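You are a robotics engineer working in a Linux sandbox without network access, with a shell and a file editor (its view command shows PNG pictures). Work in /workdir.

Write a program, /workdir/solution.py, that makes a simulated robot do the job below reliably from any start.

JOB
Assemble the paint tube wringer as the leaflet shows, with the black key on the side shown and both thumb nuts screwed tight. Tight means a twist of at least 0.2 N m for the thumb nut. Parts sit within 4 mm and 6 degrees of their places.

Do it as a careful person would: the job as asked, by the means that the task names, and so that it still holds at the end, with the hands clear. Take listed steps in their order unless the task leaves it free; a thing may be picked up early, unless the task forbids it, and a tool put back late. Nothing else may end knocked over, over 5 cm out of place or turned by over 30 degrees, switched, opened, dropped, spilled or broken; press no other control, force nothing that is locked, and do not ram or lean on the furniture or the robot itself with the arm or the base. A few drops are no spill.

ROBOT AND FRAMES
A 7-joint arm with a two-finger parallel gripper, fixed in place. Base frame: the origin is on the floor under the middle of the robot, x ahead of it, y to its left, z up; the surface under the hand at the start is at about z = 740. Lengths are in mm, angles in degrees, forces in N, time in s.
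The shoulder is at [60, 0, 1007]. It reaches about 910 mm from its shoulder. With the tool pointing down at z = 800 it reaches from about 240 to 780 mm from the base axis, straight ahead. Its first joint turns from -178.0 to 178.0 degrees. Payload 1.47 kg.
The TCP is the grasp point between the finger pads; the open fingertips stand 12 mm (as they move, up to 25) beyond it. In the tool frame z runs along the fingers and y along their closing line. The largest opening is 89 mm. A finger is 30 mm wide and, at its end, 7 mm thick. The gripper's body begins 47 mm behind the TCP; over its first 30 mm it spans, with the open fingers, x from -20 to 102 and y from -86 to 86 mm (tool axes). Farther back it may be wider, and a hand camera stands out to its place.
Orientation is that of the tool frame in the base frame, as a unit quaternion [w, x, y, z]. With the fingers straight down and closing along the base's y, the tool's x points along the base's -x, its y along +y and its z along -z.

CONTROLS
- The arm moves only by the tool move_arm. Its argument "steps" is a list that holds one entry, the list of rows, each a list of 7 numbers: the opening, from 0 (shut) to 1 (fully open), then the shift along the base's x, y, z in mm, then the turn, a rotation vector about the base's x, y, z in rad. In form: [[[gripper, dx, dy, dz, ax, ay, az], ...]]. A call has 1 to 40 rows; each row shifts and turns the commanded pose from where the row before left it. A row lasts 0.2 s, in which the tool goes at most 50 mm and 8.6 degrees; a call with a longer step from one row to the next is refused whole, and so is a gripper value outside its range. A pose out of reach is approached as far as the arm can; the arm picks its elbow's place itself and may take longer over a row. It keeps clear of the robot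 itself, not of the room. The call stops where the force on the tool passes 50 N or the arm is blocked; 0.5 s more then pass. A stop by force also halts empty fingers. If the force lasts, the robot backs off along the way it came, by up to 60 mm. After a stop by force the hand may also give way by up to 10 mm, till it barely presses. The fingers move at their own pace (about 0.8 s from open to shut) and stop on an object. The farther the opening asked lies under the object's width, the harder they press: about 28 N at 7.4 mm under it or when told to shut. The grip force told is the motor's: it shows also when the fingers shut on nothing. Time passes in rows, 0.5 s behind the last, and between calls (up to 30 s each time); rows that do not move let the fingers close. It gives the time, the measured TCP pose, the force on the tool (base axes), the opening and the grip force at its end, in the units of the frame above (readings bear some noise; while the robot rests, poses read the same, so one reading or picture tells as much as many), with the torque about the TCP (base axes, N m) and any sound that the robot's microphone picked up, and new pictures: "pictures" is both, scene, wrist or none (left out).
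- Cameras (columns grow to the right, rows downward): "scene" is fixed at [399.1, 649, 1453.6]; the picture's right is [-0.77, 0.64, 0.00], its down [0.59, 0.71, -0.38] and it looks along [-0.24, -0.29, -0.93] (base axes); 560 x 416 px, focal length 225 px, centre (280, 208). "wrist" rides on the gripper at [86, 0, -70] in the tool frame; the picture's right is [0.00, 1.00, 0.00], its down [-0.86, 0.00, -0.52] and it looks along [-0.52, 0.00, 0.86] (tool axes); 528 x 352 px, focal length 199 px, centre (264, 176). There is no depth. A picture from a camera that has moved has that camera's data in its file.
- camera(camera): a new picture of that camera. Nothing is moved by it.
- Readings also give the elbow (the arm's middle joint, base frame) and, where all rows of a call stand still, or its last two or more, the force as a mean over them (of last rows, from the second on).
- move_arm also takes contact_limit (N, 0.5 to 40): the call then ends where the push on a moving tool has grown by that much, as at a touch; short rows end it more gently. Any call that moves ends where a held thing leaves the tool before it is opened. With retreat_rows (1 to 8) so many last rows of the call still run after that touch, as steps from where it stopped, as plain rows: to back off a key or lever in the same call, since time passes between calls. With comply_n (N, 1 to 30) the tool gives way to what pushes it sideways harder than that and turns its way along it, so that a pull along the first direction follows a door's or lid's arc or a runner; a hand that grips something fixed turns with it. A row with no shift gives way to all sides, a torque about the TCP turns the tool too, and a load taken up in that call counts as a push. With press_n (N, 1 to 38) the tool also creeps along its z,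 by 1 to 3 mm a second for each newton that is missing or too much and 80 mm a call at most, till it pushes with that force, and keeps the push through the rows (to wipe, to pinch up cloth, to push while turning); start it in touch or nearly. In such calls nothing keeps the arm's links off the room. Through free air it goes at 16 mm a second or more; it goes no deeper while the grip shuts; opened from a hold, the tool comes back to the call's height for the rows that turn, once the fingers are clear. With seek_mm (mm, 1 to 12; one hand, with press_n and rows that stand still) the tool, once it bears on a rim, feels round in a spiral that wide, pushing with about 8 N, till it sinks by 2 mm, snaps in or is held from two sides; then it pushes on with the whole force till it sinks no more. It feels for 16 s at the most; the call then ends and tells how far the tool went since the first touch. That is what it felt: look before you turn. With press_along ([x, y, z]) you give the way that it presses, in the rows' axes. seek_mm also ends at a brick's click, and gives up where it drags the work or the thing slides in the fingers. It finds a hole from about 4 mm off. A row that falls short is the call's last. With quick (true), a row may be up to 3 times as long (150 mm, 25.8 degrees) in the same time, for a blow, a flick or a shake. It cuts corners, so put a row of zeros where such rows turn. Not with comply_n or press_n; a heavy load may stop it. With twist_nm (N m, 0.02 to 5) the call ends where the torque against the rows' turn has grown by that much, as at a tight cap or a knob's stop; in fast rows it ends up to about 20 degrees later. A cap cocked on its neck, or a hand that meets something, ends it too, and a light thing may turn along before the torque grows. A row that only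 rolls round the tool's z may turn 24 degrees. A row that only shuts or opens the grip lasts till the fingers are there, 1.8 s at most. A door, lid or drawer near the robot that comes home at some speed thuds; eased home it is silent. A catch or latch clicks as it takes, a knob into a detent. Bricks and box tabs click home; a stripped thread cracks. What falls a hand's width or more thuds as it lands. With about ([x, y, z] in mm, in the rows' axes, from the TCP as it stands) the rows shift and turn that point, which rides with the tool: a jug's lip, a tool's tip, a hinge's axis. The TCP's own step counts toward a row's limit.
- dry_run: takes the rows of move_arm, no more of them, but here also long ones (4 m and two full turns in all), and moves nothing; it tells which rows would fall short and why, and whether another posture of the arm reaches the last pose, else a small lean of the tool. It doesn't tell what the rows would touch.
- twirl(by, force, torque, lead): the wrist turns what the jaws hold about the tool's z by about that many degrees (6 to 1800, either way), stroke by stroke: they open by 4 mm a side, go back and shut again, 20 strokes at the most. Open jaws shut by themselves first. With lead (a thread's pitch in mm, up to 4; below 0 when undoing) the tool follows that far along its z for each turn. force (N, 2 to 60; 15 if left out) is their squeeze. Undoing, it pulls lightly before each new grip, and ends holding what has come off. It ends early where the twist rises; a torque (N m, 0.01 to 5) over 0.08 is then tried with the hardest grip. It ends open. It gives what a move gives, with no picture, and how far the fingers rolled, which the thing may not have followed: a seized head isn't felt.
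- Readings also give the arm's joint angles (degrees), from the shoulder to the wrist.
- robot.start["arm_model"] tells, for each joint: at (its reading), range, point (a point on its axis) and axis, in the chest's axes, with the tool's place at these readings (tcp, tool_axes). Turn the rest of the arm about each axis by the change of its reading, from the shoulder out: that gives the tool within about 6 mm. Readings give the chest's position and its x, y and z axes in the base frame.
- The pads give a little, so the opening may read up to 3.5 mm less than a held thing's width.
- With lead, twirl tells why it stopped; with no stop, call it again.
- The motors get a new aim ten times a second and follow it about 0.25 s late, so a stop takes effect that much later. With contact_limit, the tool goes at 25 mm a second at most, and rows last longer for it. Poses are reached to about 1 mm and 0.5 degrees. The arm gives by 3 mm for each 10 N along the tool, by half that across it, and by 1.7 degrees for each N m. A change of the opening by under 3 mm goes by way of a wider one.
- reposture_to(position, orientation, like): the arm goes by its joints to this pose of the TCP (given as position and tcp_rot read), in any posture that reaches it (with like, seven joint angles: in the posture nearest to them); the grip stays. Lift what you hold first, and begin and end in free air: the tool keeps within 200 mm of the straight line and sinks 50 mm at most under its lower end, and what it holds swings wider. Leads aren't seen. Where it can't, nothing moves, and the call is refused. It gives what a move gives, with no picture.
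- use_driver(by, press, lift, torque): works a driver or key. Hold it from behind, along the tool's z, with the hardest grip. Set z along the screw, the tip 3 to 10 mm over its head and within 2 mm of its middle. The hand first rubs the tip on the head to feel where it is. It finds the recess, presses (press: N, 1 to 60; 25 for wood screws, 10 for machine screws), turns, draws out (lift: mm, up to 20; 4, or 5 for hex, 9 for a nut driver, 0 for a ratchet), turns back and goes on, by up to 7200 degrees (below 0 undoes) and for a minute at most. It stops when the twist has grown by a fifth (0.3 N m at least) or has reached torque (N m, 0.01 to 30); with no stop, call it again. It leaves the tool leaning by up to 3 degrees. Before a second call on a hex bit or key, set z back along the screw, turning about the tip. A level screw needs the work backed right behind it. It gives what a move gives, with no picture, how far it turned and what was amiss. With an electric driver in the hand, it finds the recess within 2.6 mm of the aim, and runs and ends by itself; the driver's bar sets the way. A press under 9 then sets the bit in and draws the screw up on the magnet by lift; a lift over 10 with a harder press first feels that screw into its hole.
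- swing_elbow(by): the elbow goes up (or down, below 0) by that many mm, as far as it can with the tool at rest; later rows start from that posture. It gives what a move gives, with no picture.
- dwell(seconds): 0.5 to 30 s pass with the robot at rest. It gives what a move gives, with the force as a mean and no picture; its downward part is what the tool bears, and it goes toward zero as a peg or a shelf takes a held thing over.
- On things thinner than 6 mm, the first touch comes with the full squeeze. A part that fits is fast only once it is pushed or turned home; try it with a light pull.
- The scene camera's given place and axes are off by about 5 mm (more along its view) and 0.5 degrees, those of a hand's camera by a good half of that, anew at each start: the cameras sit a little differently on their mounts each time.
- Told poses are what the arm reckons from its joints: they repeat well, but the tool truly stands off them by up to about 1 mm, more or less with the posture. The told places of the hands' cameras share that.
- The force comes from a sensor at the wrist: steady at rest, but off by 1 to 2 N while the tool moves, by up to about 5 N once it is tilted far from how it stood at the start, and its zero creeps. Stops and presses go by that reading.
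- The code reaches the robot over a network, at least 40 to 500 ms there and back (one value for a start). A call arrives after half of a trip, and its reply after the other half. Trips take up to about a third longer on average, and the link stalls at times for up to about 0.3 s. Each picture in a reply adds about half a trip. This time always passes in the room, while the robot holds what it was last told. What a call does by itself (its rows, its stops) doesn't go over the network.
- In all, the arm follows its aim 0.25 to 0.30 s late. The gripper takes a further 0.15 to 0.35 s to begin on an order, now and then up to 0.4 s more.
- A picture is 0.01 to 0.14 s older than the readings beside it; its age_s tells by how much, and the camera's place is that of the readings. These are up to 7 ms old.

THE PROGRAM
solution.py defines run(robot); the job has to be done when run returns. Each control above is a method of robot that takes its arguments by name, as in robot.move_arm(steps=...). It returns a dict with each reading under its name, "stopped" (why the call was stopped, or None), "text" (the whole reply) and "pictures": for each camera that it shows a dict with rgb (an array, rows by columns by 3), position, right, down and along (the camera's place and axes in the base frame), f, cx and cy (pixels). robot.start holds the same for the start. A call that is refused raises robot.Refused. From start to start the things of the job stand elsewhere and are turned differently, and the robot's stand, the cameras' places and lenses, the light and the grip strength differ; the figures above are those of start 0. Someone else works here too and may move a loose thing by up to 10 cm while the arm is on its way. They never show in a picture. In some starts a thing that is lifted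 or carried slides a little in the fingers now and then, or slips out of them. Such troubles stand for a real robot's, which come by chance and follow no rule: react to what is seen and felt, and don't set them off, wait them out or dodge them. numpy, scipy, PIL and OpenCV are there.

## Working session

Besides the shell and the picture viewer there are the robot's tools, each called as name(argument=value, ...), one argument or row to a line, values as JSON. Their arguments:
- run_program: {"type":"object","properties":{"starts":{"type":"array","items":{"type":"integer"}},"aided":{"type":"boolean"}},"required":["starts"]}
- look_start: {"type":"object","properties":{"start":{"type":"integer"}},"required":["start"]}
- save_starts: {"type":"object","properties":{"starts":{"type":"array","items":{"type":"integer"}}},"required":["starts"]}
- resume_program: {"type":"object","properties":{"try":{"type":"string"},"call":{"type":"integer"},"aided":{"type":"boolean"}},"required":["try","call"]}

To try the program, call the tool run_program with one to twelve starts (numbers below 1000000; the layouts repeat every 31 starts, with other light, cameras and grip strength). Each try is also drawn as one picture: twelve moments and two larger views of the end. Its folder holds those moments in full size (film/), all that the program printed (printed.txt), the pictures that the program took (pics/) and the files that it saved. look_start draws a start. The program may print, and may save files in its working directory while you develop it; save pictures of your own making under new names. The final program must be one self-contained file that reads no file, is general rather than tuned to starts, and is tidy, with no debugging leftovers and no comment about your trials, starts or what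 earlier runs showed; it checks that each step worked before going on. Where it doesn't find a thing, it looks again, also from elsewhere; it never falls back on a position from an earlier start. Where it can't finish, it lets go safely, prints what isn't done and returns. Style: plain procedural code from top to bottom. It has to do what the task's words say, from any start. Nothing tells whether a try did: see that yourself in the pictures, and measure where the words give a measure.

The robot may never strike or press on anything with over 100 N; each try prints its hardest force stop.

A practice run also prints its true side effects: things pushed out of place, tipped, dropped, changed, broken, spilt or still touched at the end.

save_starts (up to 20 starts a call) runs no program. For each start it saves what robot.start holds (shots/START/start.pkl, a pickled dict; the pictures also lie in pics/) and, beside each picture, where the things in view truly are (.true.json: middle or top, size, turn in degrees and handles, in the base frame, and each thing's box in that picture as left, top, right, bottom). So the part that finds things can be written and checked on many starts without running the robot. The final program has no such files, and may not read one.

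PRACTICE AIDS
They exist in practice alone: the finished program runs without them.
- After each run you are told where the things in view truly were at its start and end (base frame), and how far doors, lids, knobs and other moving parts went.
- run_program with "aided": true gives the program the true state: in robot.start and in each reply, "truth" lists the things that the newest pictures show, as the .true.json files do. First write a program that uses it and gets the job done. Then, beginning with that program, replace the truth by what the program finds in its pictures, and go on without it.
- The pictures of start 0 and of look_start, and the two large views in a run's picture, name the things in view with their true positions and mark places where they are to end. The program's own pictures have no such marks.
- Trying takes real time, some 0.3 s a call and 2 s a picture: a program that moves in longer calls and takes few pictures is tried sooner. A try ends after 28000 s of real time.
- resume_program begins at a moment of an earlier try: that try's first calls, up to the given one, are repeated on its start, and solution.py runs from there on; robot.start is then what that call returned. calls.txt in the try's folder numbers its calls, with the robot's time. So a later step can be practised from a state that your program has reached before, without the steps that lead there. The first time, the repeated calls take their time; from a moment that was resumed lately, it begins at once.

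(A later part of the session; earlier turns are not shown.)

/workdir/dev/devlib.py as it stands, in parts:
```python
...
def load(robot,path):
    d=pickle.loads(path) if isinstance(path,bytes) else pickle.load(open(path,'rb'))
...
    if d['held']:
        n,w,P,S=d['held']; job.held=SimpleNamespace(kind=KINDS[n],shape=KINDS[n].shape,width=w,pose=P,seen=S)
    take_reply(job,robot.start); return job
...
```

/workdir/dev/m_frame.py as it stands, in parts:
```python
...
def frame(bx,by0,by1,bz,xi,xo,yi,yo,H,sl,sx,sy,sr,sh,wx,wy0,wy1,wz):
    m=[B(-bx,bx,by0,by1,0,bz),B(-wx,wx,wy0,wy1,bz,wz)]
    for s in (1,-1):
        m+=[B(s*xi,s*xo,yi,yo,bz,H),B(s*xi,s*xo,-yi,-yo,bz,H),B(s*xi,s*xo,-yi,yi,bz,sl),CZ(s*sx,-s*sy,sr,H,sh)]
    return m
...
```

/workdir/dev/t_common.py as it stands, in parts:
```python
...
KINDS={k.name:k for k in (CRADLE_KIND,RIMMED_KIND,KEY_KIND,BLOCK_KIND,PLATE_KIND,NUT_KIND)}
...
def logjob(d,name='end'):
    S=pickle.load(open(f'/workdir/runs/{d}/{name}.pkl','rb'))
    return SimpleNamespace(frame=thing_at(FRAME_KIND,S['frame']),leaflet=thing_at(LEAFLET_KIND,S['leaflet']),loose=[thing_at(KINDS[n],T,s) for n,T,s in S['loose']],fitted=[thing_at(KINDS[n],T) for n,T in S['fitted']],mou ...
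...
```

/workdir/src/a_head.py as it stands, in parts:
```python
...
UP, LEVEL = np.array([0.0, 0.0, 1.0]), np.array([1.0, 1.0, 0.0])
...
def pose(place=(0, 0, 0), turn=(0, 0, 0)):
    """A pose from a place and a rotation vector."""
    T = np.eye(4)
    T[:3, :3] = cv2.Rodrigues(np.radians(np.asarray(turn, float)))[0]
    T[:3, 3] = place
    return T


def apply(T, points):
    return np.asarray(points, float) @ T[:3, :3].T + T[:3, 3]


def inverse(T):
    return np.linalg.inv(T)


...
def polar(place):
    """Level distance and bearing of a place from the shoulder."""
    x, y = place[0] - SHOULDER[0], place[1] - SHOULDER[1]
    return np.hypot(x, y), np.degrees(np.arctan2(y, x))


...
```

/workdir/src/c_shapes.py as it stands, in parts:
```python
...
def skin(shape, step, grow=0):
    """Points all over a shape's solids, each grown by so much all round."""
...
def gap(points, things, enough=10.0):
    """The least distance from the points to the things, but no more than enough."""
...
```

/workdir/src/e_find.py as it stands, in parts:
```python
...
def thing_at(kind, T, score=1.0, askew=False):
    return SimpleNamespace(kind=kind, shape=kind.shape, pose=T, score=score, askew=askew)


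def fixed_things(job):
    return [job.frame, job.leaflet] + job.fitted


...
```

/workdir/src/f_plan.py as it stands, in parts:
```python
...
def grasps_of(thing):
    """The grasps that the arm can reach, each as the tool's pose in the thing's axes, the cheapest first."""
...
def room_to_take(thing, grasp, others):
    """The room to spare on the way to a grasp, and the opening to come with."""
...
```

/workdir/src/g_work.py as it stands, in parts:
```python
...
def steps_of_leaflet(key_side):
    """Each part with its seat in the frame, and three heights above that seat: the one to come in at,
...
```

```bash
cd /workdir && cat src/e_find.py
```

```text
# ---------------------------------------------------------------- finding things

def turns(axis, step):
    return [pose(turn=np.eye(3)[axis] * angle) for angle in np.arange(0, 360, step)]


# A kind of thing has: area, the range of its coloured patch in mm2; sure, the score that makes a sighting
# good; rests, its poses on the table or in the cradle, each with the turn that leaves its looks alike.
# A part also has: alike, the turns that map it onto itself; pinches, each a pose whose y is a closing line,
# with the width there; bites, how far the fingertips go past that line and aside of it, the best first.
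FRAME_KIND = SimpleNamespace(
    name="frame", shape=FRAME, colour="red", size=160, area=(5000, 70000), sure=0.6, rests=[(pose(), 360)])
LEAFLET_KIND = SimpleNamespace(name="leaflet", shape=LEAFLET, colour="all", size=420)
CRADLE_KIND = SimpleNamespace(
    name="cradle", shape=CRADLE, colour="wood", size=130, area=(2000, 30000), sure=0.25, rests=[(pose(), 180)])
RIMMED_KIND = SimpleNamespace(
    name="rimmed roller", shape=RIMMED_ROLLER, colour="metal", size=100, area=(1200, 9000), sure=0.35,
    rests=[(pose(UP * 15.5), 180), (pose(UP * 27), 180)],
    alike=[A @ B for A in turns(0, 7.5) for B in turns(2, 180)],
    pinches=[(T, 26) for T in turns(0, 7.5)], bites=[(8, 0), (6, 0), (8, 8), (6, 8), (4, 0), (6, 16)])
KEY_KIND = SimpleNamespace(
    name="key roller", shape=KEY_ROLLER, colour="metal", size=100, area=(1200, 9000), sure=0.3,
    rests=[(pose(UP * 13), 180), (pose(UP * 27), 180)],
    alike=turns(0, 180), pinches=RIMMED_KIND.pinches, bites=RIMMED_KIND.bites)
BLOCK_KIND = SimpleNamespace(
    name="bearing block", shape=BLOCK, colour="brass", size=35, area=(200, 2600), sure=0.42,
    rests=[(pose(UP * 16.5), 180), (pose(UP * 11, (90, 0, 0)), 180), (pose(UP * 10.25, (0, 90, 0)), 180)],
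    alike=[A @ B for A in turns(0, 180) for B in turns(2, 180)],
    pinches=[(T, 22 - n % 2) for n, T in enumerate(turns(2, 90))],
    bites=[(2, 0), (-2, 0), (2, 8), (-6, 0), (-2, 8), (-6, 8)])
PLATE_KIND = SimpleNamespace(
    name="bridge plate", shape=PLATE, colour="red", size=124, area=(2500, 12000), sure=0.45, rests=[(pose(), 180)],
    alike=turns(2, 180), pinches=[(pose(UP * 15) @ T, 14) for T in turns(2, 180)],
    bites=[(6, 0), (3, 0), (6, 8), (0, 0), (3, 8), (6, 16), (0, 16), (6, 24), (0, 24)])
NUT_KIND = SimpleNamespace(
    name="thumb nut", shape=NUT, colour="brass", size=30, area=(200, 2000), sure=0.42,
    rests=[(pose(UP * 7), 1), (pose(UP * 12.5, (90, 0, 0)), 360), (pose(UP * 7, (180, 0, 0)), 1)],
    alike=turns(2, 15), pinches=[(pose(UP * 2) @ T, 25.5) for T in turns(2, 15)],
    bites=[(6, 0), (4, 0), (2, 0), (4, 8), (2, 4), (2, 8), (1.5, 11.5)])
LOOSE_KINDS = [CRADLE_KIND, KEY_KIND, BLOCK_KIND, PLATE_KIND, NUT_KIND]
ON_TABLE, ASKEW = (5, 5, 0.5, 0.2, 0.2, 6), (5, 5, 5, 10, 10, 10)


def thing_at(kind, T, score=1.0, askew=False):
    return SimpleNamespace(kind=kind, shape=kind.shape, pose=T, score=score, askew=askew)


def fixed_things(job):
    return [job.frame, job.leaflet] + job.fitted


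def view_from(job, T):
    if job.grip < 1:
        rise(job)
        job.grip = 1.0
    travel(job, T)
    return look(job)


def find_frame(job):
    """Sweep the camera along the table till the frame has been seen well and passed. Returns the views."""
    views, best = [], None
    for radius, facing in ((490, -90), (570, 90), (400, -50)):
        for bearing in (100, 72, 44, 16, -12, -40)[::-int(np.sign(facing))]:
            view = view_from(job, tool_pose(from_polar(radius, bearing, TABLE + 240), bearing + facing))
            views.append(view)
            screen_off(view, [])
            in_view = False
            for place in patches(view, FRAME_KIND):
                score, T = search(view, FRAME_KIND, *FRAME_KIND.rests[0], place)
                if score > FRAME_KIND.sure:
                    T, share = fit([view], FRAME, T, (10, 10, 5, 0, 0, 5))
                    in_view |= share > 0.55
                    if share > 0.55 and (best is None or score * share > best.score):
                        best = thing_at(FRAME_KIND, at_height(T, TABLE), score * share)
            if best is not None and not in_view:
                break
        if best is not None:
            job.frame = best
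            return views
    raise RuntimeError("the frame was not found")


def survey_pose(place, heading, z):
    """A pose over a place, drawn in and turned as far as the arm needs."""
    radius, bearing = polar(place)
    spin = np.clip((bearing - heading) % 360 - 180, -155, 155)
    return tool_pose(from_polar(np.clip(radius, 380, 670), bearing, z), bearing - spin - 180)


def calibrate(job, earlier):
    """See the frame from all round, to learn its place and how the camera truly sits. Returns the views."""
    middle, views = apply(job.frame.pose, (0, -15, 0)), []
    headings = yaw_of(job.frame.pose) + np.array([0, 60, 120, 180, 240, 300])
    poses = [survey_pose(middle + 35 * (-1) ** n * direction(heading), heading, TRAVEL_Z)
             for n, heading in enumerate(headings)]
    for T in sorted(poses, key=wrist_spin):
        views.append(view_from(job, T))
    T, _ = fit(views, FRAME, job.frame.pose, (10, 10, 0, 0, 0, 4), (10, 8, 6, 4, 3), mount_play=(5, 5, 5, 0.5, 0.5, 0.5))
    T, share = fit(views, FRAME, T, (3, 3, 0, 0, 0, 1), (2, 1.5, 1.5), mount_play=(2, 2, 2, 0.3, 0.3, 0.3))
    if share < 0.6:
        raise RuntimeError("the frame could not be measured")
    job.frame.pose, job.mount = T, inverse(views[0].told) @ views[0].camera
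    tools = np.array([inverse(view.told) @ view.tool for view in views])
    job.tool_from_camera = pose(tools[:, :3, 3].mean(axis=0), Rotation.from_matrix(tools[:, :3, :3]).mean().as_rotvec(degrees=True))
    for view in earlier:
        view.camera = view.told @ job.mount
    return views


def find_leaflet(job, views):
    """The leaflet stands behind the frame; it is known by its red drawings and the white between them."""
    columns = (-152, -50, 51, 153)
    drawings = [(x + dx, y + dy, 0) for x in columns for y in (56, 182) for dx in (-24, 0, 24) for dy in (-20, 0, 20)]
    details = [(x + dx, y + dy, 0) for x, y in ((-152, 35), (-50, 35), (51, 51), (-50, 172), (51, 172), (153, 172))
               for dx, dy in ((-34, 0), (14, -16), (35, 0), (19, 14))]
    details += [(x, y, 0) for x in (112, 187) for y in (40, 52, 89)] + [(-148, 88, 0), (-46, 75, 0), (51, 97, 0)]
    white = [(x + dx, y, 0) for x in columns for dx in (-25, 25) for y in (2, 118, 245)]
    white += [(x, y, 0) for x in (-250, -225, -203, -101, 0, 98, 203, 225, 250) for y in (75, 95, 200, 220)]
    maps = []
    for view in views:
        screen_off(view, [job.frame])
        known = ~view.blind["red"]
        redness = cv2.GaussianBlur((view.maps["red"] & known).astype(np.float32), (0, 0), 3)
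        maps.append(np.dstack([redness * known, known]).astype(np.float32))
    T = job.frame.pose @ pose((0, 230, 0))
    for red, wide, deep, turn, step, turn_step in ((drawings, 280, 154, 48, 14, 6), (details, 33, 33, 12, 3, 2)):
        marks = apply(LEAFLET_REST, red + white)
        grid = np.mgrid[-wide:wide + 1:step, -deep:deep + 1:step, 0:1].reshape(3, -1).T
        places, best = apply(T, grid), (-1, None)
        for yaw in yaw_of(T) + np.arange(-turn, turn + 1, turn_step):
            points = places[:, None] + apply(pose(turn=UP * yaw), marks)
            sums = sum(cv2.remap(m, project(view, points).astype(np.float32), None, cv2.INTER_NEAREST)
                       for view, m in zip(views, maps))
            redness = sums[..., 0] / (sums[..., 1] + 0.1)
            scores = redness[:, :len(red)].mean(axis=1) - redness[:, len(red):].mean(axis=1)
            if scores.max() > best[0]:
                best = scores.max(), pose(places[scores.argmax()], UP * yaw)
        score, T = best
    T, _ = fit(views, LEAFLET, T @ LEAFLET_REST, (6, 6, 0, 0, 0, 3), (6, 4, 3, 2), [job.frame])
    return thing_at(LEAFLET_KIND, T, score)


def witnesses(views, shape, T, screens):
    """The nearest few views that show most of a thing."""
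    points = apply(T, np.vstack([corners(solid) for solid in shape]))
    seeing = [view for view in views if in_sight(view, points, screens).mean() > 0.7]
    return sorted(seeing, key=lambda view: apart(view.camera, T))[:4]


def key_seen(views, T):
    """From 0 to 1, how well a key shows where a key roller at T would have it: by its outline and its blackness."""
    edges = [match_edges(view, KEY_ROLLER[2:], T, 3, ())[2:] for view in views]
    outlined = sum(np.sum((np.abs(offsets) < 1.5) * weights) for offsets, weights in edges)
    pixels = [view.maps["black"][(paint(view, [KEY], T) > 0) & ~view.blind["black"]] for view in views]
    blackness = max(black.sum() / (black.size + 10) for black in pixels)
    return np.sqrt(blackness * outlined / (sum(len(offsets) for offsets, _ in edges) + 3))


def examine(views, kind, T, screens, askew=False):
    """Fit a thing that seems to lie at T to all the views, and score it from 0 to 1."""
    views = witnesses(views, kind.shape, T, screens)
    if not views:
        return thing_at(kind, T, 0.0)
    scores, places = zip(*[overlap(view, kind, T, 5) for view in views])
    weights = [score ** 4 / apart(view.camera, T) ** 2 + 1e-12 for view, score in zip(views, scores)]
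    T = shifted(T, np.average(places, axis=0, weights=weights) - T[:3, 3])
    starts = [T] + [T @ pose((x, 0, 0)) for x in (-4, 4) if kind.colour == "metal"]
    fits = [fit(views, kind.shape, start, ASKEW if askew else ON_TABLE, screens=screens) for start in starts]
    T, share = max(fits, key=lambda entry: entry[1])
    return thing_at(kind, T, share * np.mean([overlap(view, kind, T)[0] for view in views]), askew)


def identify(views, kind, T, screens, askew=False):
    """Examine a thing; for a roller, also tell which of the two it is and how its key lies."""
    if kind.colour != "metal":
        return examine(views, kind, T, screens, askew)
    T = examine(views, KEY_KIND, T, screens, askew).pose
    near = sorted(views, key=lambda view: apart(view.camera, T))[:4]
    ways = [T @ end @ spin for end in turns(2, 180) for spin in turns(0, 15)[:12]]
    key, T = max(((key_seen(near, way) - 0.1 * abs(way[2, 1]), way) for way in ways), key=first)
    keyed, rimmed = (examine(views, roller, T, screens, askew) for roller in (KEY_KIND, RIMMED_KIND))
    return keyed if keyed.score + 0.6 * (key - 0.35) > rimmed.score else rimmed


def core_gap(thing, others):
    """The distance from the others to a thing made a little smaller: 0 where it would go through them."""
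    core = apply(thing.pose, skin([solid for solid in thing.shape if not solid.plain], 4, -2.5))
    return gap(core, others) if core[:, 2].min() > TABLE - 1 else 0.0


def explained(place, kind, found, margin):
    return any(thing.kind.colour == kind.colour and thing.score > kind.sure + margin
               and np.linalg.norm(thing.pose[:3, 3] - place) < 0.6 * kind.size for thing in found)


def things_lying(views, screens, middle, radius):
    """All that may lie on the table or in the cradle within radius of middle."""
    found = []
    for kind in LOOSE_KINDS:
        spots = [(place, view) for view in views for place in patches(view, kind) if level_distance(place, middle) < radius]
        tried = []
        for place, view in sorted(spots, key=lambda spot: np.linalg.norm(spot[0] - spot[1].camera[:3, 3])):
            if explained(place, kind, found, 0.3) or sum(level_distance(place, old) < 0.4 * kind.size for old in tried) > 1:
                continue
            for rest, symmetry in kind.rests:
                score, T = search(view, kind, rest, symmetry, place)
                if score > 0.35:
                    found.append(identify(views, kind, T, screens))
            tried.append(place)
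    return [thing for thing in found if core_gap(thing, screens) > 0]


def things_askew(views, screens, middle, radius, kind, lying):
    """All of one kind that may lean or lie on something else within radius of middle."""
    supports = screens + [thing for thing in lying if thing.score > thing.kind.sure + 0.3 or thing.kind is CRADLE_KIND]
    found, tried = [], []
    for pair in combinations([(view, place) for view in views for place in patches(view, kind)], 2):
        place, miss = meeting_point(*zip(*pair))
        if (miss < 0.15 * kind.size and -10 < place[2] - TABLE < 140 and level_distance(place, middle) < radius
                and gap(place[None], supports, kind.size) < 0.7 * kind.size and not explained(place, kind, lying, 0.3)
                and all(np.linalg.norm(place - old) > 0.4 * kind.size for old in tried)):
            tried.append(place)
            seeing = [view for view in views if overlap(view, kind, pose(place), kind.size // 5)[0] > 0.1]
            for T in search_askew(seeing, kind, place) if len(seeing) > 1 else []:
                found.append(identify(views, kind, T, screens, askew=True))
    return [thing for thing in found if core_gap(thing, screens) > 0 and core_gap(thing, supports) < 6]


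def take_stock(job, views, middle, radius, wanted=None):
    """Bring the list of loose things up to date within radius of middle. Returns those seen."""
    screens, seen = fixed_things(job), []
    for view in views:
        screen_off(view, screens)
    found = things_lying(views, screens, middle, radius)
    if wanted is not None:
        found += things_askew(views, screens, middle, radius, wanted, found)

    def is_new(thing):
        return not any(other.kind.colour == thing.kind.colour and apart(other.pose, thing.pose) < 0.2 * thing.kind.size + 11
                       for other in seen)

    for thing in sorted(found, key=lambda thing: 0.06 * thing.askew - thing.score):
        if thing.score > 0.7 * thing.kind.sure and is_new(thing):
            seen.append(thing)
    job.loose = seen + [thing for thing in job.loose if is_new(thing) and (
        level_distance(thing.pose[:3, 3], middle) > radius - 30 or not witnesses(views, thing.shape, thing.pose, screens))]
    show_stock(job, seen)  # DEV
    return seen


def imagined(job, T):
    """The view that the camera would have with the tool at T and the fingers open."""
    camera = T @ inverse(job.view.tool) @ job.view.camera
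    return SimpleNamespace(**{**vars(job.view), "tool": T, "camera": camera, "hand": hand_shape(FULL_OPENING)[:9]})


def look_round(job, place):
    """Three views, well apart, of what lies round a place, past the hand and the frame."""
    points = [place + reach * direction(angle) for reach in (15, 50) for angle in range(0, 360, 30)]
    hand, choices, chosen = skin(hand_shape(FULL_OPENING), 30), [], []
    for heading in range(0, 360, 15):
        for ahead in (-50, -10, 30, 70):
            view = imagined(job, survey_pose(place + ahead * direction(heading), heading, TRAVEL_Z))
            if gap(apply(view.tool, hand), [job.leaflet], 30) == 30:
                hidden = 1 - in_sight(view, np.array(points), fixed_things(job)).mean()
                choices.append((np.linalg.norm(view.camera[:3, 3] - place) + 600 * hidden, view))
    for _ in range(3):
        costs = [cost + 2 * sum(max(130 - apart(view.camera, old.camera), 0) for old in chosen) for cost, view in choices]
        chosen.append(choices[np.argmin(costs)][1])
    poses = sorted((view.tool for view in chosen), key=wrist_spin, reverse=job.reply["joint angles"][6] > 0)
    return [view_from(job, T) for T in poses]


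def locate(job, kind):
    """A loose thing of this kind, freshly seen from near by, and those views.

    Looks where one was last left, then where such things were seen, then all over the table.
    """
    lookouts = [apply(job.frame.pose, (x, y, 15)) for x in range(-440, 441, 220) for y in (-330, -110, 110)]
    lookouts = [place for place in lookouts if 280 < polar(place)[0] < 850]
    hints = [] if job.left_at is None else [job.left_at]
    near = (hints + [job.frame.pose[:3, 3]])[0]
    lookouts.sort(key=lambda place: level_distance(place, near))
    visited = []
    while True:
        known = [thing for thing in job.loose
                 if thing.kind is kind or (thing.kind is CRADLE_KIND and kind.colour == "metal")]
        known.sort(key=lambda thing: (thing.kind is not kind, thing.score < kind.sure, level_distance(thing.pose[:3, 3], near)))
        places = hints + [thing.pose[:3, 3] for thing in known] + lookouts
        place = next((place for place in places if all(level_distance(place, old) > 40 for old in visited)), None)
        if place is None:
            raise RuntimeError(f"no {kind.name} was found")
        visited.append(place)
        views = look_round(job, place)
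        seen = take_stock(job, views, place, 170, kind)
        for thing in sorted(seen, key=lambda thing: level_distance(thing.pose[:3, 3], place)):
            if (thing.kind is kind and thing.score > kind.sure and level_distance(thing.pose[:3, 3], place) < 90
                    and len(witnesses(views, thing.shape, thing.pose, fixed_things(job))) > 1):
                return thing, views


def key_side_in(view, leaflet):
    """1 if the leaflet's view from above has the black key on the right, -1 if on the left, 0 if unclear."""
    xs, ys = np.meshgrid(np.arange(90.0, 215), np.arange(110.0, 15, -1))
    pixels = project(view, apply(leaflet.pose, np.dstack([xs, ys, 0 * xs]))).astype(np.float32)
    red = cv2.remap(view.maps["red"].astype(np.float32), pixels, None, cv2.INTER_LINEAR)
    light = cv2.remap(view.rgb[..., 0], pixels, None, cv2.INTER_LINEAR)
    drawing = np.pad(np.ones((61, 85), np.float32), 4)
    _, match, _, (left, top) = cv2.minMaxLoc(cv2.matchTemplate(red, drawing, cv2.TM_CCOEFF_NORMED))
    ends = [light[top + 18:top + 32, left + x - 3:left + x + 4].mean() for x in (6, 86)]
    dbg("key side", match, left, top, ends)  # DEV
    return int(np.sign(ends[0] - ends[1])) if match > 0.25 and min(ends) < 0.7 * max(ends) else 0


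def read_key_side(job):
    """Read the key's side off the leaflet, from places where the fingers do not hide its last drawing."""
    panel = apply(job.leaflet.pose, [(x, y, 0) for x in range(95, 210, 8) for y in range(25, 106, 8)])
    foot, behind = apply(job.leaflet.pose, (150, 0, 0)), yaw_of(job.leaflet.pose) + 90
    choices = []
    for aside, back, shift in np.ndindex(9, 3, 5):
        heading = behind + 20 * (aside - 4)
        place = foot - (70 + 40 * back) * direction(behind) + 30 * (shift - 2) * direction(behind + 90)
        view = imagined(job, survey_pose(place, heading, TRAVEL_Z))
        hidden = 1 - in_sight(view, panel, [job.frame]).mean()
        choices.append((apart(view.camera, job.leaflet.pose @ pose((150, 65, 0))) + 2000 * hidden, view.tool))
    for _, T in sorted(choices, key=first)[:24:6]:
        side = key_side_in(view_from(job, T), job.leaflet)
        if side:
            return side
    raise RuntimeError("the key's side could not be read from the leaflet")
```

```bash
cd /workdir && cat dev/devlib.py dev/stress.py dev/t_common.py dev/ed.py dev/sum.sh dev/tail.sh; sh dev/build.sh; ls runs | tail -30; nproc
```

```text
import pickle, time as _time
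_T0=_time.time()
KINDS={k.name:k for k in (CRADLE_KIND,RIMMED_KIND,KEY_KIND,BLOCK_KIND,PLATE_KIND,NUT_KIND)}
def dbg(*a):
    np.set_printoptions(suppress=True, linewidth=200)
    print("  ", *[np.round(x, 2) if isinstance(x, (float, np.ndarray)) else x[:60] if isinstance(x, str) else x for x in a])
def delta(A, B):
    return np.r_[B[:3, 3] - A[:3, 3], turn_between(A, B)]
def in_frame(job,T):
    return apply(inverse(job.frame.pose),T[:3,3])
def _true(job,kind,T):
    c=[t for t in job.reply.get('truth') or [] if t['name']==kind.name]
    if not c: return None
    p=apply(T,(0,0,12)) if kind is PLATE_KIND else T[:3,3]
    t=min(c,key=lambda t:np.linalg.norm(np.array(t['centre'])-p))
    return t,np.array(t['centre'])-p
def true_near(job,kind,T):
    r=_true(job,kind,T)
    return '' if r is None else 'TRUE %s %s'%(np.round(r[1],1),{k:v for k,v in r[0].items() if k in('yaw','tilt')})
def true_hold(job):
    r=_true(job,job.held.kind,job.tool@job.held.pose)
    return '' if r is None else 'TRUE %s %s'%(np.round(r[1]@job.tool[:3,:3],1),{k:v for k,v in r[0].items() if k in('tilt',)})
LOG=[]
def note(job):
    import sys
    f=sys._getframe(2); tag=f.f_code.co_name
    if tag=='view_from':
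        f=f.f_back
        while f.f_code.co_name.startswith('<'): f=f.f_back
        tag=f.f_code.co_name
    v=job.view; h=job.held
    LOG.append(dict(tag=tag,told=v.told,camera=v.camera,tool=v.tool,opening=job.reply['opening'],truth=job.reply.get('truth'),fitted=[(t.kind.name,t.pose) for t in job.fitted],t=job.reply['time_s'],
        held=None if h is None else (h.kind.name,h.pose,getattr(h,'seen',None)),joints=job.reply['joint angles']))
def finish(job):
    save(job,'end') if hasattr(job,'leaflet') else 0
    pickle.dump(LOG,open('log.pkl','wb'))
    print(' '*2600+'\nEND fitted',len(job.fitted),'t',job.reply['time_s'],'real',round(_time.time()-_T0),'cpu',round(_time.process_time()))
def save(job,name):
    d=dict(frame=job.frame.pose,mount=job.mount,leaflet=job.leaflet.pose,loose=[(t.kind.name,t.pose,t.score) for t in job.loose],fitted=[(t.kind.name,t.pose) for t in job.fitted],
      tfc=job.tool_from_camera,bias=job.bias,grip=job.grip,held=None if job.held is None else (job.held.kind.name,job.held.width,job.held.pose,job.held.seen),t=job.reply['time_s'])
    pickle.dump(d,open(name+'.pkl','wb')); print('saved',name,job.reply['time_s'])
def load(robot,path):
    d=pickle.loads(path) if isinstance(path,bytes) else pickle.load(open(path,'rb'))
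    job=SimpleNamespace(robot=robot,grip=d['grip'],mount=d['mount'],bias=d['bias'],tool_from_camera=d['tfc'],frame=thing_at(FRAME_KIND,d['frame']),leaflet=thing_at(LEAFLET_KIND,d['leaflet']),
      loose=[thing_at(KINDS[n],T,s) for n,T,s in d['loose']],fitted=[thing_at(KINDS[n],T) for n,T in d['fitted']],held=None,left_at=None)
    if d['held']:
        n,w,P,S=d['held']; job.held=SimpleNamespace(kind=KINDS[n],shape=KINDS[n].shape,width=w,pose=P,seen=S)
    take_reply(job,robot.start); return job
def show_stock(job,seen):
    out=[]
    for t in seen:
        r=_true(job,t.kind,t.pose) if hasattr(job,'reply') else None
        tilt=180-lean_of(t.pose)
        out.append("%s%s %.2f (%.0f %.0f %.0f t%.0f)%s;"%(t.kind.name[:3],'*'*t.askew,t.score,*in_frame(job,t.pose),tilt,'' if r is None or (np.linalg.norm(r[1])<2.5 and not t.askew) else ' ERR%.0f/t%d'%(np.linalg.norm(r[1]),r[0]['tilt'])))
    print("   stock",*out)
_follow=follow; DONE=set(); RNG=[]
def follow(job,poses,**options):
    h=job.held
    if h is not None and hasattr(h,'seen') and not options:
        if not RNG: RNG.append(np.random.default_rng(int(abs(job.frame.pose[0,3])*1000)))
        if not hasattr(h,'left'): h.left=RNG[0].uniform(30,430) if len(job.fitted) not in DONE else 1e9
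        last=job.aim
        for i,T in enumerate(poses[:36]):
            h.left-=apart(last,T); last=T
            if h.left<0:
                DONE.add(len(job.fitted)); h.left=1e9; rows=[]; last=job.aim
                for k,T in enumerate(poses[:i+2]):
                    rows.append([job.grip if k<i-1 else (h.width+12)/89,*(T[:3,3]-last[:3,3]).tolist(),*np.radians(turn_between(last,T)).tolist()]); last=T
                take_reply(job,job.robot.move_arm(steps=[rows]),last)
                job.grip=(h.width+12)/89; _follow(job,[job.aim]*2); job.grip=(h.width+6)/89; _follow(job,[job.aim]); job.reply['opening']=0.0
                return 'dropped'
    return _follow(job,poses,**options)
import sys, json, glob, pickle, time
from PIL import Image
for f in sorted(glob.glob('/workdir/src/*.py')): exec(compile(open(f).read(),f,'exec'))
np.set_printoptions(precision=2,suppress=True,linewidth=150)
MOUNT=np.eye(4); MOUNT[:3,:3]=np.array([[0,1,0],[-.8541,0,-.52],[-.52,0,.8541]]).T; MOUNT[:3,3]=[86.3,0,-69.6]
def loadv(path,opening=89,mount=np.eye(4)):
    c=json.load(open(path.replace('.png','.json'))); c['rgb']=np.array(Image.open(path).convert('RGB'))
    v=make_view(c,np.eye(4),opening); v.tool=v.told@inverse(MOUNT); v.camera=v.told@mount; v.path=path; return v
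def overlay(v,items,sc=1,crop=None,screens=()):
    im=cv2.resize(v.rgb.astype(np.uint8),None,fx=sc,fy=sc,interpolation=cv2.INTER_CUBIC); al=[]
    for shape,T,*col in items:
        uv=project(v,match_edges(v,shape,T,2,screens)[0]); al.append(uv)
        for u in uv: cv2.circle(im,tuple(((u+.5)*sc).astype(int)),1 if sc>2 else 0,col[0] if col else (0,255,0),-1)
    if crop and len(np.vstack(al)):
        al=np.vstack(al); a=np.maximum((al.min(0)-crop)*sc,0).astype(int); b=((al.max(0)+crop)*sc).astype(int); im=im[a[1]:b[1],a[0]:b[0]]
    return im
def classes(v):
    o=np.full(v.rgb.shape,110,np.uint8)
    for k,c in (('black',(0,0,0)),('metal',(0,255,255)),('wood',(120,70,20)),('red',(255,0,0)),('brass',(255,255,0))): o[v.maps[k]]=c
    o[unseen(v,[])]//=2; o[unseen(v,[]),2]=160
    return o
def tile(ims,path='/workdir/dev/a.png',W=1600):
    rows=[];cur=[];w=0
    for i in ims:
        if w+i.shape[1]>W and cur: rows.append(cur);cur=[];w=0
        cur.append(i);w+=i.shape[1]
    rows.append(cur);W=max(sum(i.shape[1] for i in r) for r in rows)
    o=np.zeros((sum(max(i.shape[0] for i in r) for r in rows),W,3),np.uint8);y=0
    for r in rows:
        x=0
        for i in r: o[y:y+i.shape[0],x:x+i.shape[1]]=i;x+=i.shape[1]
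        y+=max(i.shape[0] for i in r)
    Image.fromarray(o).save(path)
def sp(T): return f"{T[:3,3]} yaw {yaw_of(T):.1f} tilt {np.degrees(np.arccos(min(1,T[2,2]))):.1f}"
def truth(s):
    out=[]
    for f in sorted(glob.glob(f'/workdir/shots/{s%31}/pics/*.true.json')):
        for t in json.load(open(f))['things']:
            if not any(t['name']==u['name'] and t['centre']==u['centre'] for u in out): out.append(t)
    return out
def survey(d):
    F,M,L=pickle.load(open(d+'/out.pkl','rb'))[:3]
    return F,M,L,[loadv(p,89,M) for p in sorted(glob.glob(d+'/pics/*_wrist.png'))[1:]]
def resurvey(d,n=None):
    """redo frame+mount+leaflet from a run's pictures"""
    calls=sorted(glob.glob(d+'/pics/*_wrist.png'))[1:]
    V=[loadv(p,89) for p in calls[:20]]
    k=[i for i,v in enumerate(V) if abs(v.tool[2,3]-TRAVEL_Z)<8][0]
    best=None
    for view in V[:k]:
        blind=unseen(view,[])
        for place in patches(view,"red",blind,*FRAME_KIND.area):
            score,T=search(view,FRAME_KIND,*FRAME_KIND.rests[0],place,blind)
            if score>.6:
                T,share=fit([view],FRAME,T,(10,10,5,0,0,5))
                if share>.55 and (best is None or score*share>best.score): best=thing_at(FRAME_KIND,at_height(T,TABLE),score*share)
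    views=V[k:k+6]
    T,_=fit(views,FRAME,best.pose,(10,10,0,0,0,4),(10,8,6,4,3),mount_play=(5,5,5,.5,.5,.5))
    T,share=fit(views,FRAME,T,(3,3,0,0,0,1),(2,1.5,1.5),mount_play=(2,2,2,.3,.3,.3))
    best.pose=T; M=inverse(views[0].told)@views[0].camera
    for v in V: v.camera=v.told@M
    job=SimpleNamespace(frame=best,mount=M,fitted=[],loose=[])
    return job,V[:k+6],V[k+6:]
def dbg(*a): print("  ", *[np.round(x, 2) if isinstance(x, (float, np.ndarray)) else x for x in a])
def delta(A, B): return np.r_[B[:3, 3] - A[:3, 3], turn_between(A, B)]
KINDS={k.name:k for k in (CRADLE_KIND,RIMMED_KIND,KEY_KIND,BLOCK_KIND,PLATE_KIND,NUT_KIND)}
def runlog(d):
    d='/workdir/runs/'+d
    L=pickle.load(open(d+'/log.pkl','rb')); P=sorted(glob.glob(d+'/pics/*_wrist.png'),key=lambda p:int(p.split('/')[-1].split('_')[0]))[-len(L):]
    for e,p in zip(L,P): e['path']=p
    return L
def logview(e):
    v=loadv(e['path'],e['opening']); v.camera=e['camera']; v.tool=e['tool']; return v
def logjob(d,name='end'):
    S=pickle.load(open(f'/workdir/runs/{d}/{name}.pkl','rb'))
    return SimpleNamespace(frame=thing_at(FRAME_KIND,S['frame']),leaflet=thing_at(LEAFLET_KIND,S['leaflet']),loose=[thing_at(KINDS[n],T,s) for n,T,s in S['loose']],fitted=[thing_at(KINDS[n],T) for n,T in S['fitted']],mount=S['mount'],held=None)
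def in_frame(job,T): return apply(inverse(job.frame.pose),T[:3,3])
exec(open('/workdir/dev/devlib.py').read())
def groups(n,tag='look_round'):
    """consecutive views with this tag"""
    L=runlog(n); out=[]; cur=[]
    for e in L+[dict(tag='')]:
        if e['tag']==tag: cur.append(e)
        elif cur: out.append(cur); cur=[]
    return out
def jobat(n,e):
    job=logjob(n); job.fitted=[thing_at(KINDS[k],T) for k,T in e['fitted']]; job.loose=[]; job.reply={'truth':e['truth'],'joint angles':e['joints']}; return job
def sub(path, old, new):
    s=open(path).read(); assert s.count(old)==1, (path, old, s.count(old)); open(path,'w').write(s.replace(old,new))
def between(path, a, b, new):
    s=open(path).read(); i=s.index(a); j=s.index(b,i) if b else len(s); open(path,'w').write(s[:i]+new+s[j:])
#!/bin/sh
for d in $(ls -d /workdir/runs/$1_start* | sort -t t -k 4 -n); do echo "## $(basename $d)"; grep -h "${2:-LOST\|SLID\|TURNED\|ASIDE\|FORWARD\|BLOCKED\|SHORT\|UNWIND\|Stopped\|Error\|END}" $d/printed.txt | cut -c1-${3:-130} | sed 's/stopped in row [0-9]*: the held thing left the tool; the com[a-z]*/left/; s/stopped in row [0-9]*: the force on the tool changed by as much *a*/touch/'; done
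#!/bin/sh
# tail.sh run from-pattern lines
sed -n "/$2/,\$p" /workdir/runs/$1/printed.txt | grep -v "^ *$" | grep "${4:-.}" | sed 's/stopped in row [0-9]*: the held thing left the tool; the com[a-z]*/left/; s/stopped in row [0-9]*: the force on the tool changed by as much *a*/touch/; s/  */ /g' | cut -c1-170 | head -${3:-20}
020_start8
020_start9
021_start0
022_start16
022_start17
022_start18
022_start19
022_start20
022_start21
022_start22
022_start23
022_start24
022_start25
022_start26
022_start9
023_start18
024_start18
025_start18
026_start0
026_start1
026_start12
026_start13
026_start2
026_start27
026_start28
026_start29
026_start30
026_start4
026_start5
026_start6
2
```

```bash
cd /workdir
cat > dev/t30.py <<'E'
exec(open('/workdir/dev/t_common.py').read())
import sys
rng=np.random.default_rng(1)
runs=[d.split('/')[-2] for d in sorted(glob.glob('/workdir/runs/02[26]_start*/s0.pkl'))]
steps=steps_of_leaflet(1)
N=int(sys.argv[1])
for num in (0,1,3,4,6):
    kind=steps[num].kind; bad=[]; n=0; t=time.time()
    while n<N:
        job=logjob(runs[rng.integers(len(runs))],'s0'); job.loose=[]
        job.fitted=[thing_at(s.kind,job.frame.pose@s.seat) for s in steps[:num]]
        x,y=rng.uniform(-170,170),rng.uniform(-150,150)
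        r=0 if kind.colour=='metal' else rng.integers(len(kind.rests))
        T=job.frame.pose@pose((x,y,0),UP*rng.uniform(0,360))@kind.rests[r][0]
        th=thing_at(kind,T); others=fixed_things(job)
        if gap(apply(T,skin(kind.shape,4)),others)<=0.5 or abs(x)<80 and -75<y<40: continue
        n+=1
        if not any(room_to_take(th,g,others)[0]>=1 for g in grasps_of(th)): bad.append((round(x),round(y),int(r),round(polar(T[:3,3])[0])))
    print(kind.name,len(bad),'/',N,round(time.time()-t),bad[:14],flush=True)
E
OMP_NUM_THREADS=1 timeout 550 python3 dev/t30.py 150
```

```text
rimmed roller 2 / 150 22 [(15, -91, 0, 490), (43, 58, 0, 652)]
key roller 1 / 150 16 [(-83, 57, 0, 566)]
bearing block 6 / 150 10 [(103, 8, 2, 547), (-11, 72, 0, 739), (-72, 105, 1, 784), (80, 145, 0, 651), (-7, 61, 2, 671), (-56, 147, 2, 738)]
bridge plate 2 / 150 2 [(-66, 91, 0, 770), (-153, 131, 0, 833)]
thumb nut 4 / 150 53 [(38, 57, 1, 717), (-49, -91, 1, 492), (28, 63, 1, 634), (3, 72, 1, 611)]
```

```bash
cd /workdir && sh dev/tail.sh 026_start4 "saved s1" 42
```

```text
saved s1 316.4
 == key roller 316.4
 stock cra 0.52 (-234 -80 0 t0); key 0.47 (-223 -43 27 t30) ERR13/t22;
 grasp 3.12 7.49 22.5 0.0
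 pre None 0.54 [-0.11 -0.39 0.22 0.02 0.01 0.24]
 multi 0.64 [0.07 0.09 0.09 0.08 0.07 0.04] TRUE [ 5.3 -12. 0.1] {'yaw': -63.0, 'tilt': 22}
 shut 25.5 0.52 [-0.27 -0.19 0.1 0.16 0.16 -0.43] TRUE [12.7 1.2 -0.4] {'tilt': 22}
 in hand 25.5 -0.03 [-0.01 -0.01 -0.01 -0.03 0.02 0.05] TRUE [12.7 0.8 -0.9] {'tilt': 22}
 UNWIND [140.0, 47.0, -69.8, 112.5, 49.7, 53.4, 110.4]
 LOST 32.0 None [ 0.01 7.32 155.06] 387.2
 == key roller 390.2
 stock thu 0.74 (114 -97 7 t0); thu 0.72 (156 -2 7 t0); bea 0.66 (19 -146 16 t0);
 stock key 0.54 (-222 -42 27 t30) ERR13/t22; cra 0.44 (-234 -78 0 t0);
 grasp 3.12 7.49 22.5 0.0
 pre None 0.46 [ 0.57 -0.83 0.02 0. 0.01 -0.29]
 multi 0.69 [-0.29 0.47 0.14 -0.03 0.02 0.08] TRUE [ 5.6 -11.7 0.1] {'yaw': -63.0, 'tilt': 22}
 shut 25.5 0.57 [-0.04 -0.13 0.28 -0.25 0.25 0.01] TRUE [-12. -0.3 -0.1] {'tilt': 22}
 in hand 25.5 -0.07 [-0.22 0.19 0.16 0. -0.21 0.13] TRUE [-12.9 0.2 0.2] {'tilt': 22}
 in hand 25.5 3.14 [ 3.13 0.25 -0.38 0.03 2.42 0.16] TRUE [-9.3 0.2 2.5] {'tilt': 7}
 SLID TRUE [-9.3 0.2 -0.4] {'tilt': 7}
 frame 0.74 [ 0.58 -0.09 -0.16 -0.01 0.01 -0.02]
 lowered [0 0] touch[-0.73 0.16 2.08] [0.4, 0.1, 0.3]
 sits 0.61 [-2.64 1.57 -0.49 0.16 1. -1.02] TRUE [ 6.1 -7.2 2. ] {'yaw': -45.0, 'tilt': 3}
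 == key roller 495.6
 stock thu 0.79 (156 -2 7 t0); thu 0.74 (114 -96 7 t0); bea 0.61 (19 -146 17 t0);
 stock cra 0.60 (-233 -77 0 t0);
 stock
 stock thu 0.77 (114 -96 7 t0); bea 0.63 (18 -146 16 t0); key* 0.27 (-16 7 71 t107) ERR28/t3;
 stock cra 0.57 (-234 -78 1 t0);
 stock thu 0.75 (155 -2 7 t0); bri 0.75 (280 59 -0 t0); bea 0.65 (208 12 17 t0);
 stock bri 0.83 (280 59 -0 t0); thu 0.76 (155 -2 7 t0); thu 0.73 (113 -96 7 t0); bea 0.72 (208 12 16 t0);
 stock
 stock
 stock
 stock bri 0.80 (280 59 -0 t0);
 stock
 stock
 stock
Stopped: no key roller was found. Not fitted: key roller, bearing block, bearing block, bridge plate, thumb nut, thumb nut.
saved end 784.4
END fitted 1 t 784.4 real 1214 cpu 194
```

```bash
cd /workdir && cat > dev/t31.py <<'E'
exec(open('/workdir/dev/t_common.py').read())
for d in sorted(glob.glob('/workdir/runs/02[026]_start*/log.pkl')):
    n=d.split('/')[-2]; L=pickle.load(open(d,'rb')); last=None
    for e in L:
        h=e['held']
        if h is None or not e['truth']: last=None; continue
        kind=KINDS[h[0]]; P=e['tool']@h[1]
        c=[t for t in e['truth'] if t['name']==kind.name]
        if not c: continue
        t=min(c,key=lambda t:np.linalg.norm(np.array(t['centre'])-P[:3,3]))
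        loc=apply(inverse(e['tool']),t['centre'])
        if last is not None and 1.7<np.linalg.norm(loc-last[0])<15:
            print(n,kind.name[:6],e['tag'],'true',(loc-last[0]).round(1),'down',(-e['tool'][2,:3]).round(2),'was',(-last[1][2,:3]).round(2))
        last=loc,e['tool']
E
python3 dev/t31.py; sh dev/sum.sh 022 "SLID\|TURNED" | grep -v "^##" | wc -l
```

```text
020_start10 rimmed insert true [-1.1 -0.6  2.1] down [0. 0. 1.] was [ 0. -0.  1.]
020_start11 bearin insert true [0.5 0.4 2.7] down [ 0.04 -0.    1.  ] was [ 0.03 -0.01  1.  ]
020_start14 key ro insert true [ 1.3 -1.4  0.4] down [-0.12 -0.38  0.92] was [-0.11 -0.38  0.92]
020_start3 rimmed insert true [ 0.3 -0.4  2.4] down [ 0. -0.  1.] was [-0.  0.  1.]
020_start3 key ro insert true [-0.2 -0.   2.4] down [-0.01  0.    1.  ] was [-0.01 -0.    1.  ]
020_start3 bearin insert true [-1.4 -0.6  1.5] down [0. 0. 1.] was [-0.  0.  1.]
022_start16 bearin insert true [ 1.6  0.8 -0. ] down [-0.  0.  1.] was [-0.  0.  1.]
022_start18 key ro insert true [0.1 0.5 2.4] down [-0. -0.  1.] was [-0.01  0.    1.  ]
022_start25 bearin insert true [ 0.6 -0.2  1.7] down [-0. -0.  1.] was [-0.  0.  1.]
022_start25 bridge insert true [-0.4 -0.2  3.3] down [ 0. -0.  1.] was [-0.  0.  1.]
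026_start12 thumb  insert true [ 0.2  0.1 -2.8] down [ 0. -0.  1.] was [ 0. -0.  1.]
026_start12 thumb  insert true [ 1.2  0.5 -4.1] down [0.01 0.   1.  ] was [0. 0. 1.]
026_start12 thumb  insert true [-1.2  0.5 -3.7] down [ 0.5  -0.01  0.87] was [0.5  0.   0.87]
026_start13 key ro set_down true [ 0.6 -1.8  0.4] down [0.   0.38 0.92] was [ 0.05 -0.06  1.  ]
026_start13 bearin set_down true [ 3.8 -0.3 -0.8] down [-0.87  0.01  0.5 ] was [ 0.5  -0.    0.86]
026_start13 bearin set_down true [2.  0.5 1.6] down [-0.8  -0.01  0.61] was [ 0.61 -0.    0.79]
026_start29 key ro insert true [-5.5  0.   3.2] down [-0.01 -0.    1.  ] was [-0.  0.  1.]
026_start29 key ro insert true [-2.4 -0.2 -0.1] down [-0.01  0.01  1.  ] was [-0.    0.01  1.  ]
026_start30 bridge set_down true [-1.6 -0.8  4.9] down [-0.01 -0.01  1.  ] was [-0.07 -0.    1.  ]
026_start4 key ro insert true [ 3.6 -0.1  2.3] down [0.   0.38 0.92] was [ 0.   -0.13  0.99]
5
```

```bash
cd /workdir && sh dev/tail.sh 026_start29 "saved s1" 26; sh dev/tail.sh 026_start12 "saved s5" 60 "==\|LOST\|lowered\|SLID\|sits\|grasp\|ASIDE"
```

```text
saved s1 339.6
 == key roller 339.6
 stock key 0.55 (-242 77 27 t135) ERR13/t45; cra 0.50 (-253 41 1 t0);
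 grasp 7.29 26.82 26.82 0.0
 pre None 0.57 [ 0.65 -1.07 -0.06 0. 0. -0.44]
 multi 0.64 [-0.39 0.33 -0.79 -0.13 0.05 0.44] TRUE [ -3. -11.7 1. ] {'yaw': -107.0, 'tilt': 45}
 shut 25.6 0.59 [ 0.15 0.84 -0.9 0.52 -0.2 -0.5 ] TRUE [-12.4 -0.6 -4.1] {'tilt': 42}
 in hand 25.6 -0.12 [-0.49 -0.16 0.4 -0.12 -0.36 0.47] TRUE [-12. -0.5 -3.5] {'tilt': 42}
 LOST 0.0 None [-39.23 23.06 179.64] 396.2
 == key roller 398.9
 stock bea 0.83 (17 107 10 t90); bea 0.77 (-49 -123 16 t0); key 0.46 (-103 109 13 t0) ERR13/t5;
 stock bea 0.76 (18 107 10 t90); key 0.55 (-103 108 13 t0) ERR12/t5; cra 0.53 (-253 42 1 t0);
 grasp 0.14 0.01 0.0 0.0
 pre None 0.35 [ 1.44 -1.24 0.02 -0.02 0.01 -1.92]
 multi 0.48 [ 0.08 -0.13 -0.06 -0.04 0.01 0.07] TRUE [-9.3 -8.3 0.4] {'yaw': -132.0, 'tilt': 5}
 shut 25.6 0.55 [-1.53 0.4 0.03 -0.29 -0.29 -0.04] TRUE [-11.5 0.5 -0.4] {'tilt': 2}
 in hand 25.6 -0.5 [ 0.16 -0.08 -0.68 -0.04 0.46 0.13] TRUE [-10.9 -0.3 -0.8] {'tilt': 2}
 in hand 25.6 -1.21 [-1.34 -0.27 0.07 -0. 1.34 0.16] TRUE [-16.4 -0.2 2.4] {'tilt': 1}
 frame 0.81 [-0.37 -0.38 -0.09 0.04 0.01 -0.06]
 lowered [0 0] touch[-0.44 1.11 3.72] [-0.7, -0.7, 1.1]
 in hand 25.6 -0.79 [-2.83 -0.12 1.98 0.02 1.16 0.26] TRUE [-15.6 0.1 2.3] {'tilt': 1}
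 frame 0.85 [-0.17 -0.43 -0.13 0.03 0.02 -0.03]
 lowered [1.2 0. ] touch[-0.68 1.25 5.3 ] [-0.1, -0.2, -1.6]
 in hand 25.6 -1.61 [-2.22 -0.2 0.52 0.01 -0.91 0.24] TRUE [-18. -0.1 2.2] {'tilt': 1}
 frame 0.86 [-0.12 -0.48 -0.11 0.03 0.03 -0.02]
 lowered [0.6 1.04] touch[-1.66 0.97 4. ] [0.3, 0.6, 0.1]
 == thumb nut 827.4
 grasp 0.01 0.0 0.0 0.0
 lowered [0 0] None [-0.07 0.09 -2.33] [-0.3, -0.2, 0.5]
 LOST 31.9 None [ 50.12 -17.36 139.22] 867.4
 == thumb nut 870.6
 grasp 0.57 0.0 0.0 0.0
 lowered [0 0] touch [ 0.07 0.54 12.75] [-0.1, -0.1, 0.2]
 lowered [1.2 0. ] touch [ 1.34 1.16 10.61] [-0.1, -0.5, 0.5]
 SLID TRUE [0.1 0.7 0.1] {'tilt': 0}
 lowered [0.6 1.04] touch [-0.43 0.91 13.3 ] [-1.0, -1.1, 1.8]
 lowered [-0.6 1.04] touch [-1.4 -0.98 12.88] [-0.4, -0.2, 1.5]
 lowered [-1.2 0. ] touch [-1.12 -1.14 12.92] [-0.5, -0.4, 2.0]
 lowered [-0.6 -1.04] touch [ 0.41 -0.65 13.26] [-0.3, 0.2, 1.7]
 lowered [ 0.6 -1.04] touch [ 1.07 -0.63 12.89] [-0.4, -0.5, 1.7]
 lowered [2.4 0. ] touch [ 1.8 2.3 13.65] [-0.5, -0.7, 1.8]
 lowered [1.2 2.08] touch [-1.39 2.37 13.35] [-0.3, -1.1, 2.2]
 lowered [-1.2 2.08] touch [-1.91 0.65 13.07] [-0.9, -0.7, 2.7]
 lowered [-2.4 0. ] touch [-1.92 -2.53 12.95] [0.7, -0.6, 2.6]
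 lowered [-1.2 -2.08] touch [ 0.91 -2.53 13.62] [-0.4, -0.3, 2.0]
 lowered [ 1.2 -2.08] touch [ 2.79 -1. 13.18] [-1.3, 0.1, 2.9]
 == thumb nut 1017.3
 grasp 0.57 0.0 0.0 0.0
 lowered [0 0] touch [ 0.65 0.67 10.2 ] [-0.4, -1.0, 1.5]
 lowered [1.2 0. ] touch [ 0.64 1.81 10.22] [-0.1, -1.0, 1.5]
 lowered [0.6 1.04] touch [ 0.1 1.21 10.43] [-0.1, -0.8, 1.5]
 lowered [-0.6 1.04] touch [-0.52 1.29 10.28] [0.3, -0.8, 1.4]
 lowered [-1.2 0. ] touch [-1.49 0.1 10.58] [-0.6, -0.9, 1.4]
 lowered [-0.6 -1.04] touch [-0.09 -0.38 9.96] [-0.4, -0.5, 1.2]
 lowered [ 0.6 -1.04] touch [ 1.46 0.22 10.57] [0.0, 0.5, 1.3]
 lowered [2.4 0. ] touch [ 1.34 2.22 10.37] [-0.5, -1.0, 1.2]
 lowered [1.2 2.08] touch [-1. 2.42 10.4 ] [-0.1, -0.5, 0.8]
 lowered [-1.2 2.08] touch [-2.41 1.49 10.7 ] [-0.7, -0.6, 1.0]
 lowered [-2.4 0. ] touch [-1.6 -1.4 10.01] [-0.5, -0.8, 1.0]
 lowered [-1.2 -2.08] touch [ 1.08 -1.38 10.54] [0.2, -0.6, 1.3]
 lowered [ 1.2 -2.08] touch [ 1.66 0.29 10.43] [0.2, -0.9, 1.7]
 == thumb nut 1156.8
 grasp 0.42 0.0 0.0 0.0
 LOST 0.0 left [ 17.75 -66.47 179.74] 1204.4
 == thumb nut 1207.3
 ASIDE 12.94 30.86 60.0 5.0 [200. -20. 12.5]
 LOST 0.0 left [ 29.31 -8.36 169.11] 1304.2
 == thumb nut 1306.9
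 ASIDE 22.01 52.5 37.5 6.0 [ 180. -120. 12.5]
 LOST 0.0 left [ 200.55 -111.31 79.61] 1468.5
 == thumb nut 1471.4
 ASIDE 21.92 52.5 37.5 6.0 [200. -40. 12.5]
 == thumb nut 1550.7
 grasp 16.02 60.0 30.0 0.0
 lowered [0 0] touch [ 0.02 0.52 10.33] [-0.9, -0.5, 1.1]
 lowered [1.2 0. ] touch [ 0.76 0.78 10.29] [-0.7, -0.3, 0.5]
 lowered [0.6 1.04] touch [-0.46 1.41 10.22] [-0.9, -0.4, 0.8]
 lowered [-0.6 1.04] touch [-1.35 0.65 9.51] [-0.7, -0.4, 0.6]
 lowered [-1.2 0. ] touch [-1.24 -0.5 9.13] [-1.3, -0.8, 1.8]
 lowered [-0.6 -1.04] touch [-0.24 -1.09 9.22] [-0.8, -0.5, 1.0]
 lowered [ 0.6 -1.04] touch [ 0.73 -0.04 8.91] [-0.9, -0.6, 1.4]
 lowered [2.4 0. ] touch [0.08 1.33 9.1 ] [-1.1, -0.8, 1.5]
 lowered [1.2 2.08] touch [-0.45 2.67 9.26] [-1.1, -0.3, 1.5]
 lowered [-1.2 2.08] touch [-2.61 -0.1 9.11] [-1.2, -0.7, 1.5]
 lowered [-2.4 0. ] touch [-1.59 -1.5 9.31] [-1.1, -0.4, 1.5]
 lowered [-1.2 -2.08] touch [ 0.45 -1.45 8.83] [-0.7, -0.5, 1.3]
```

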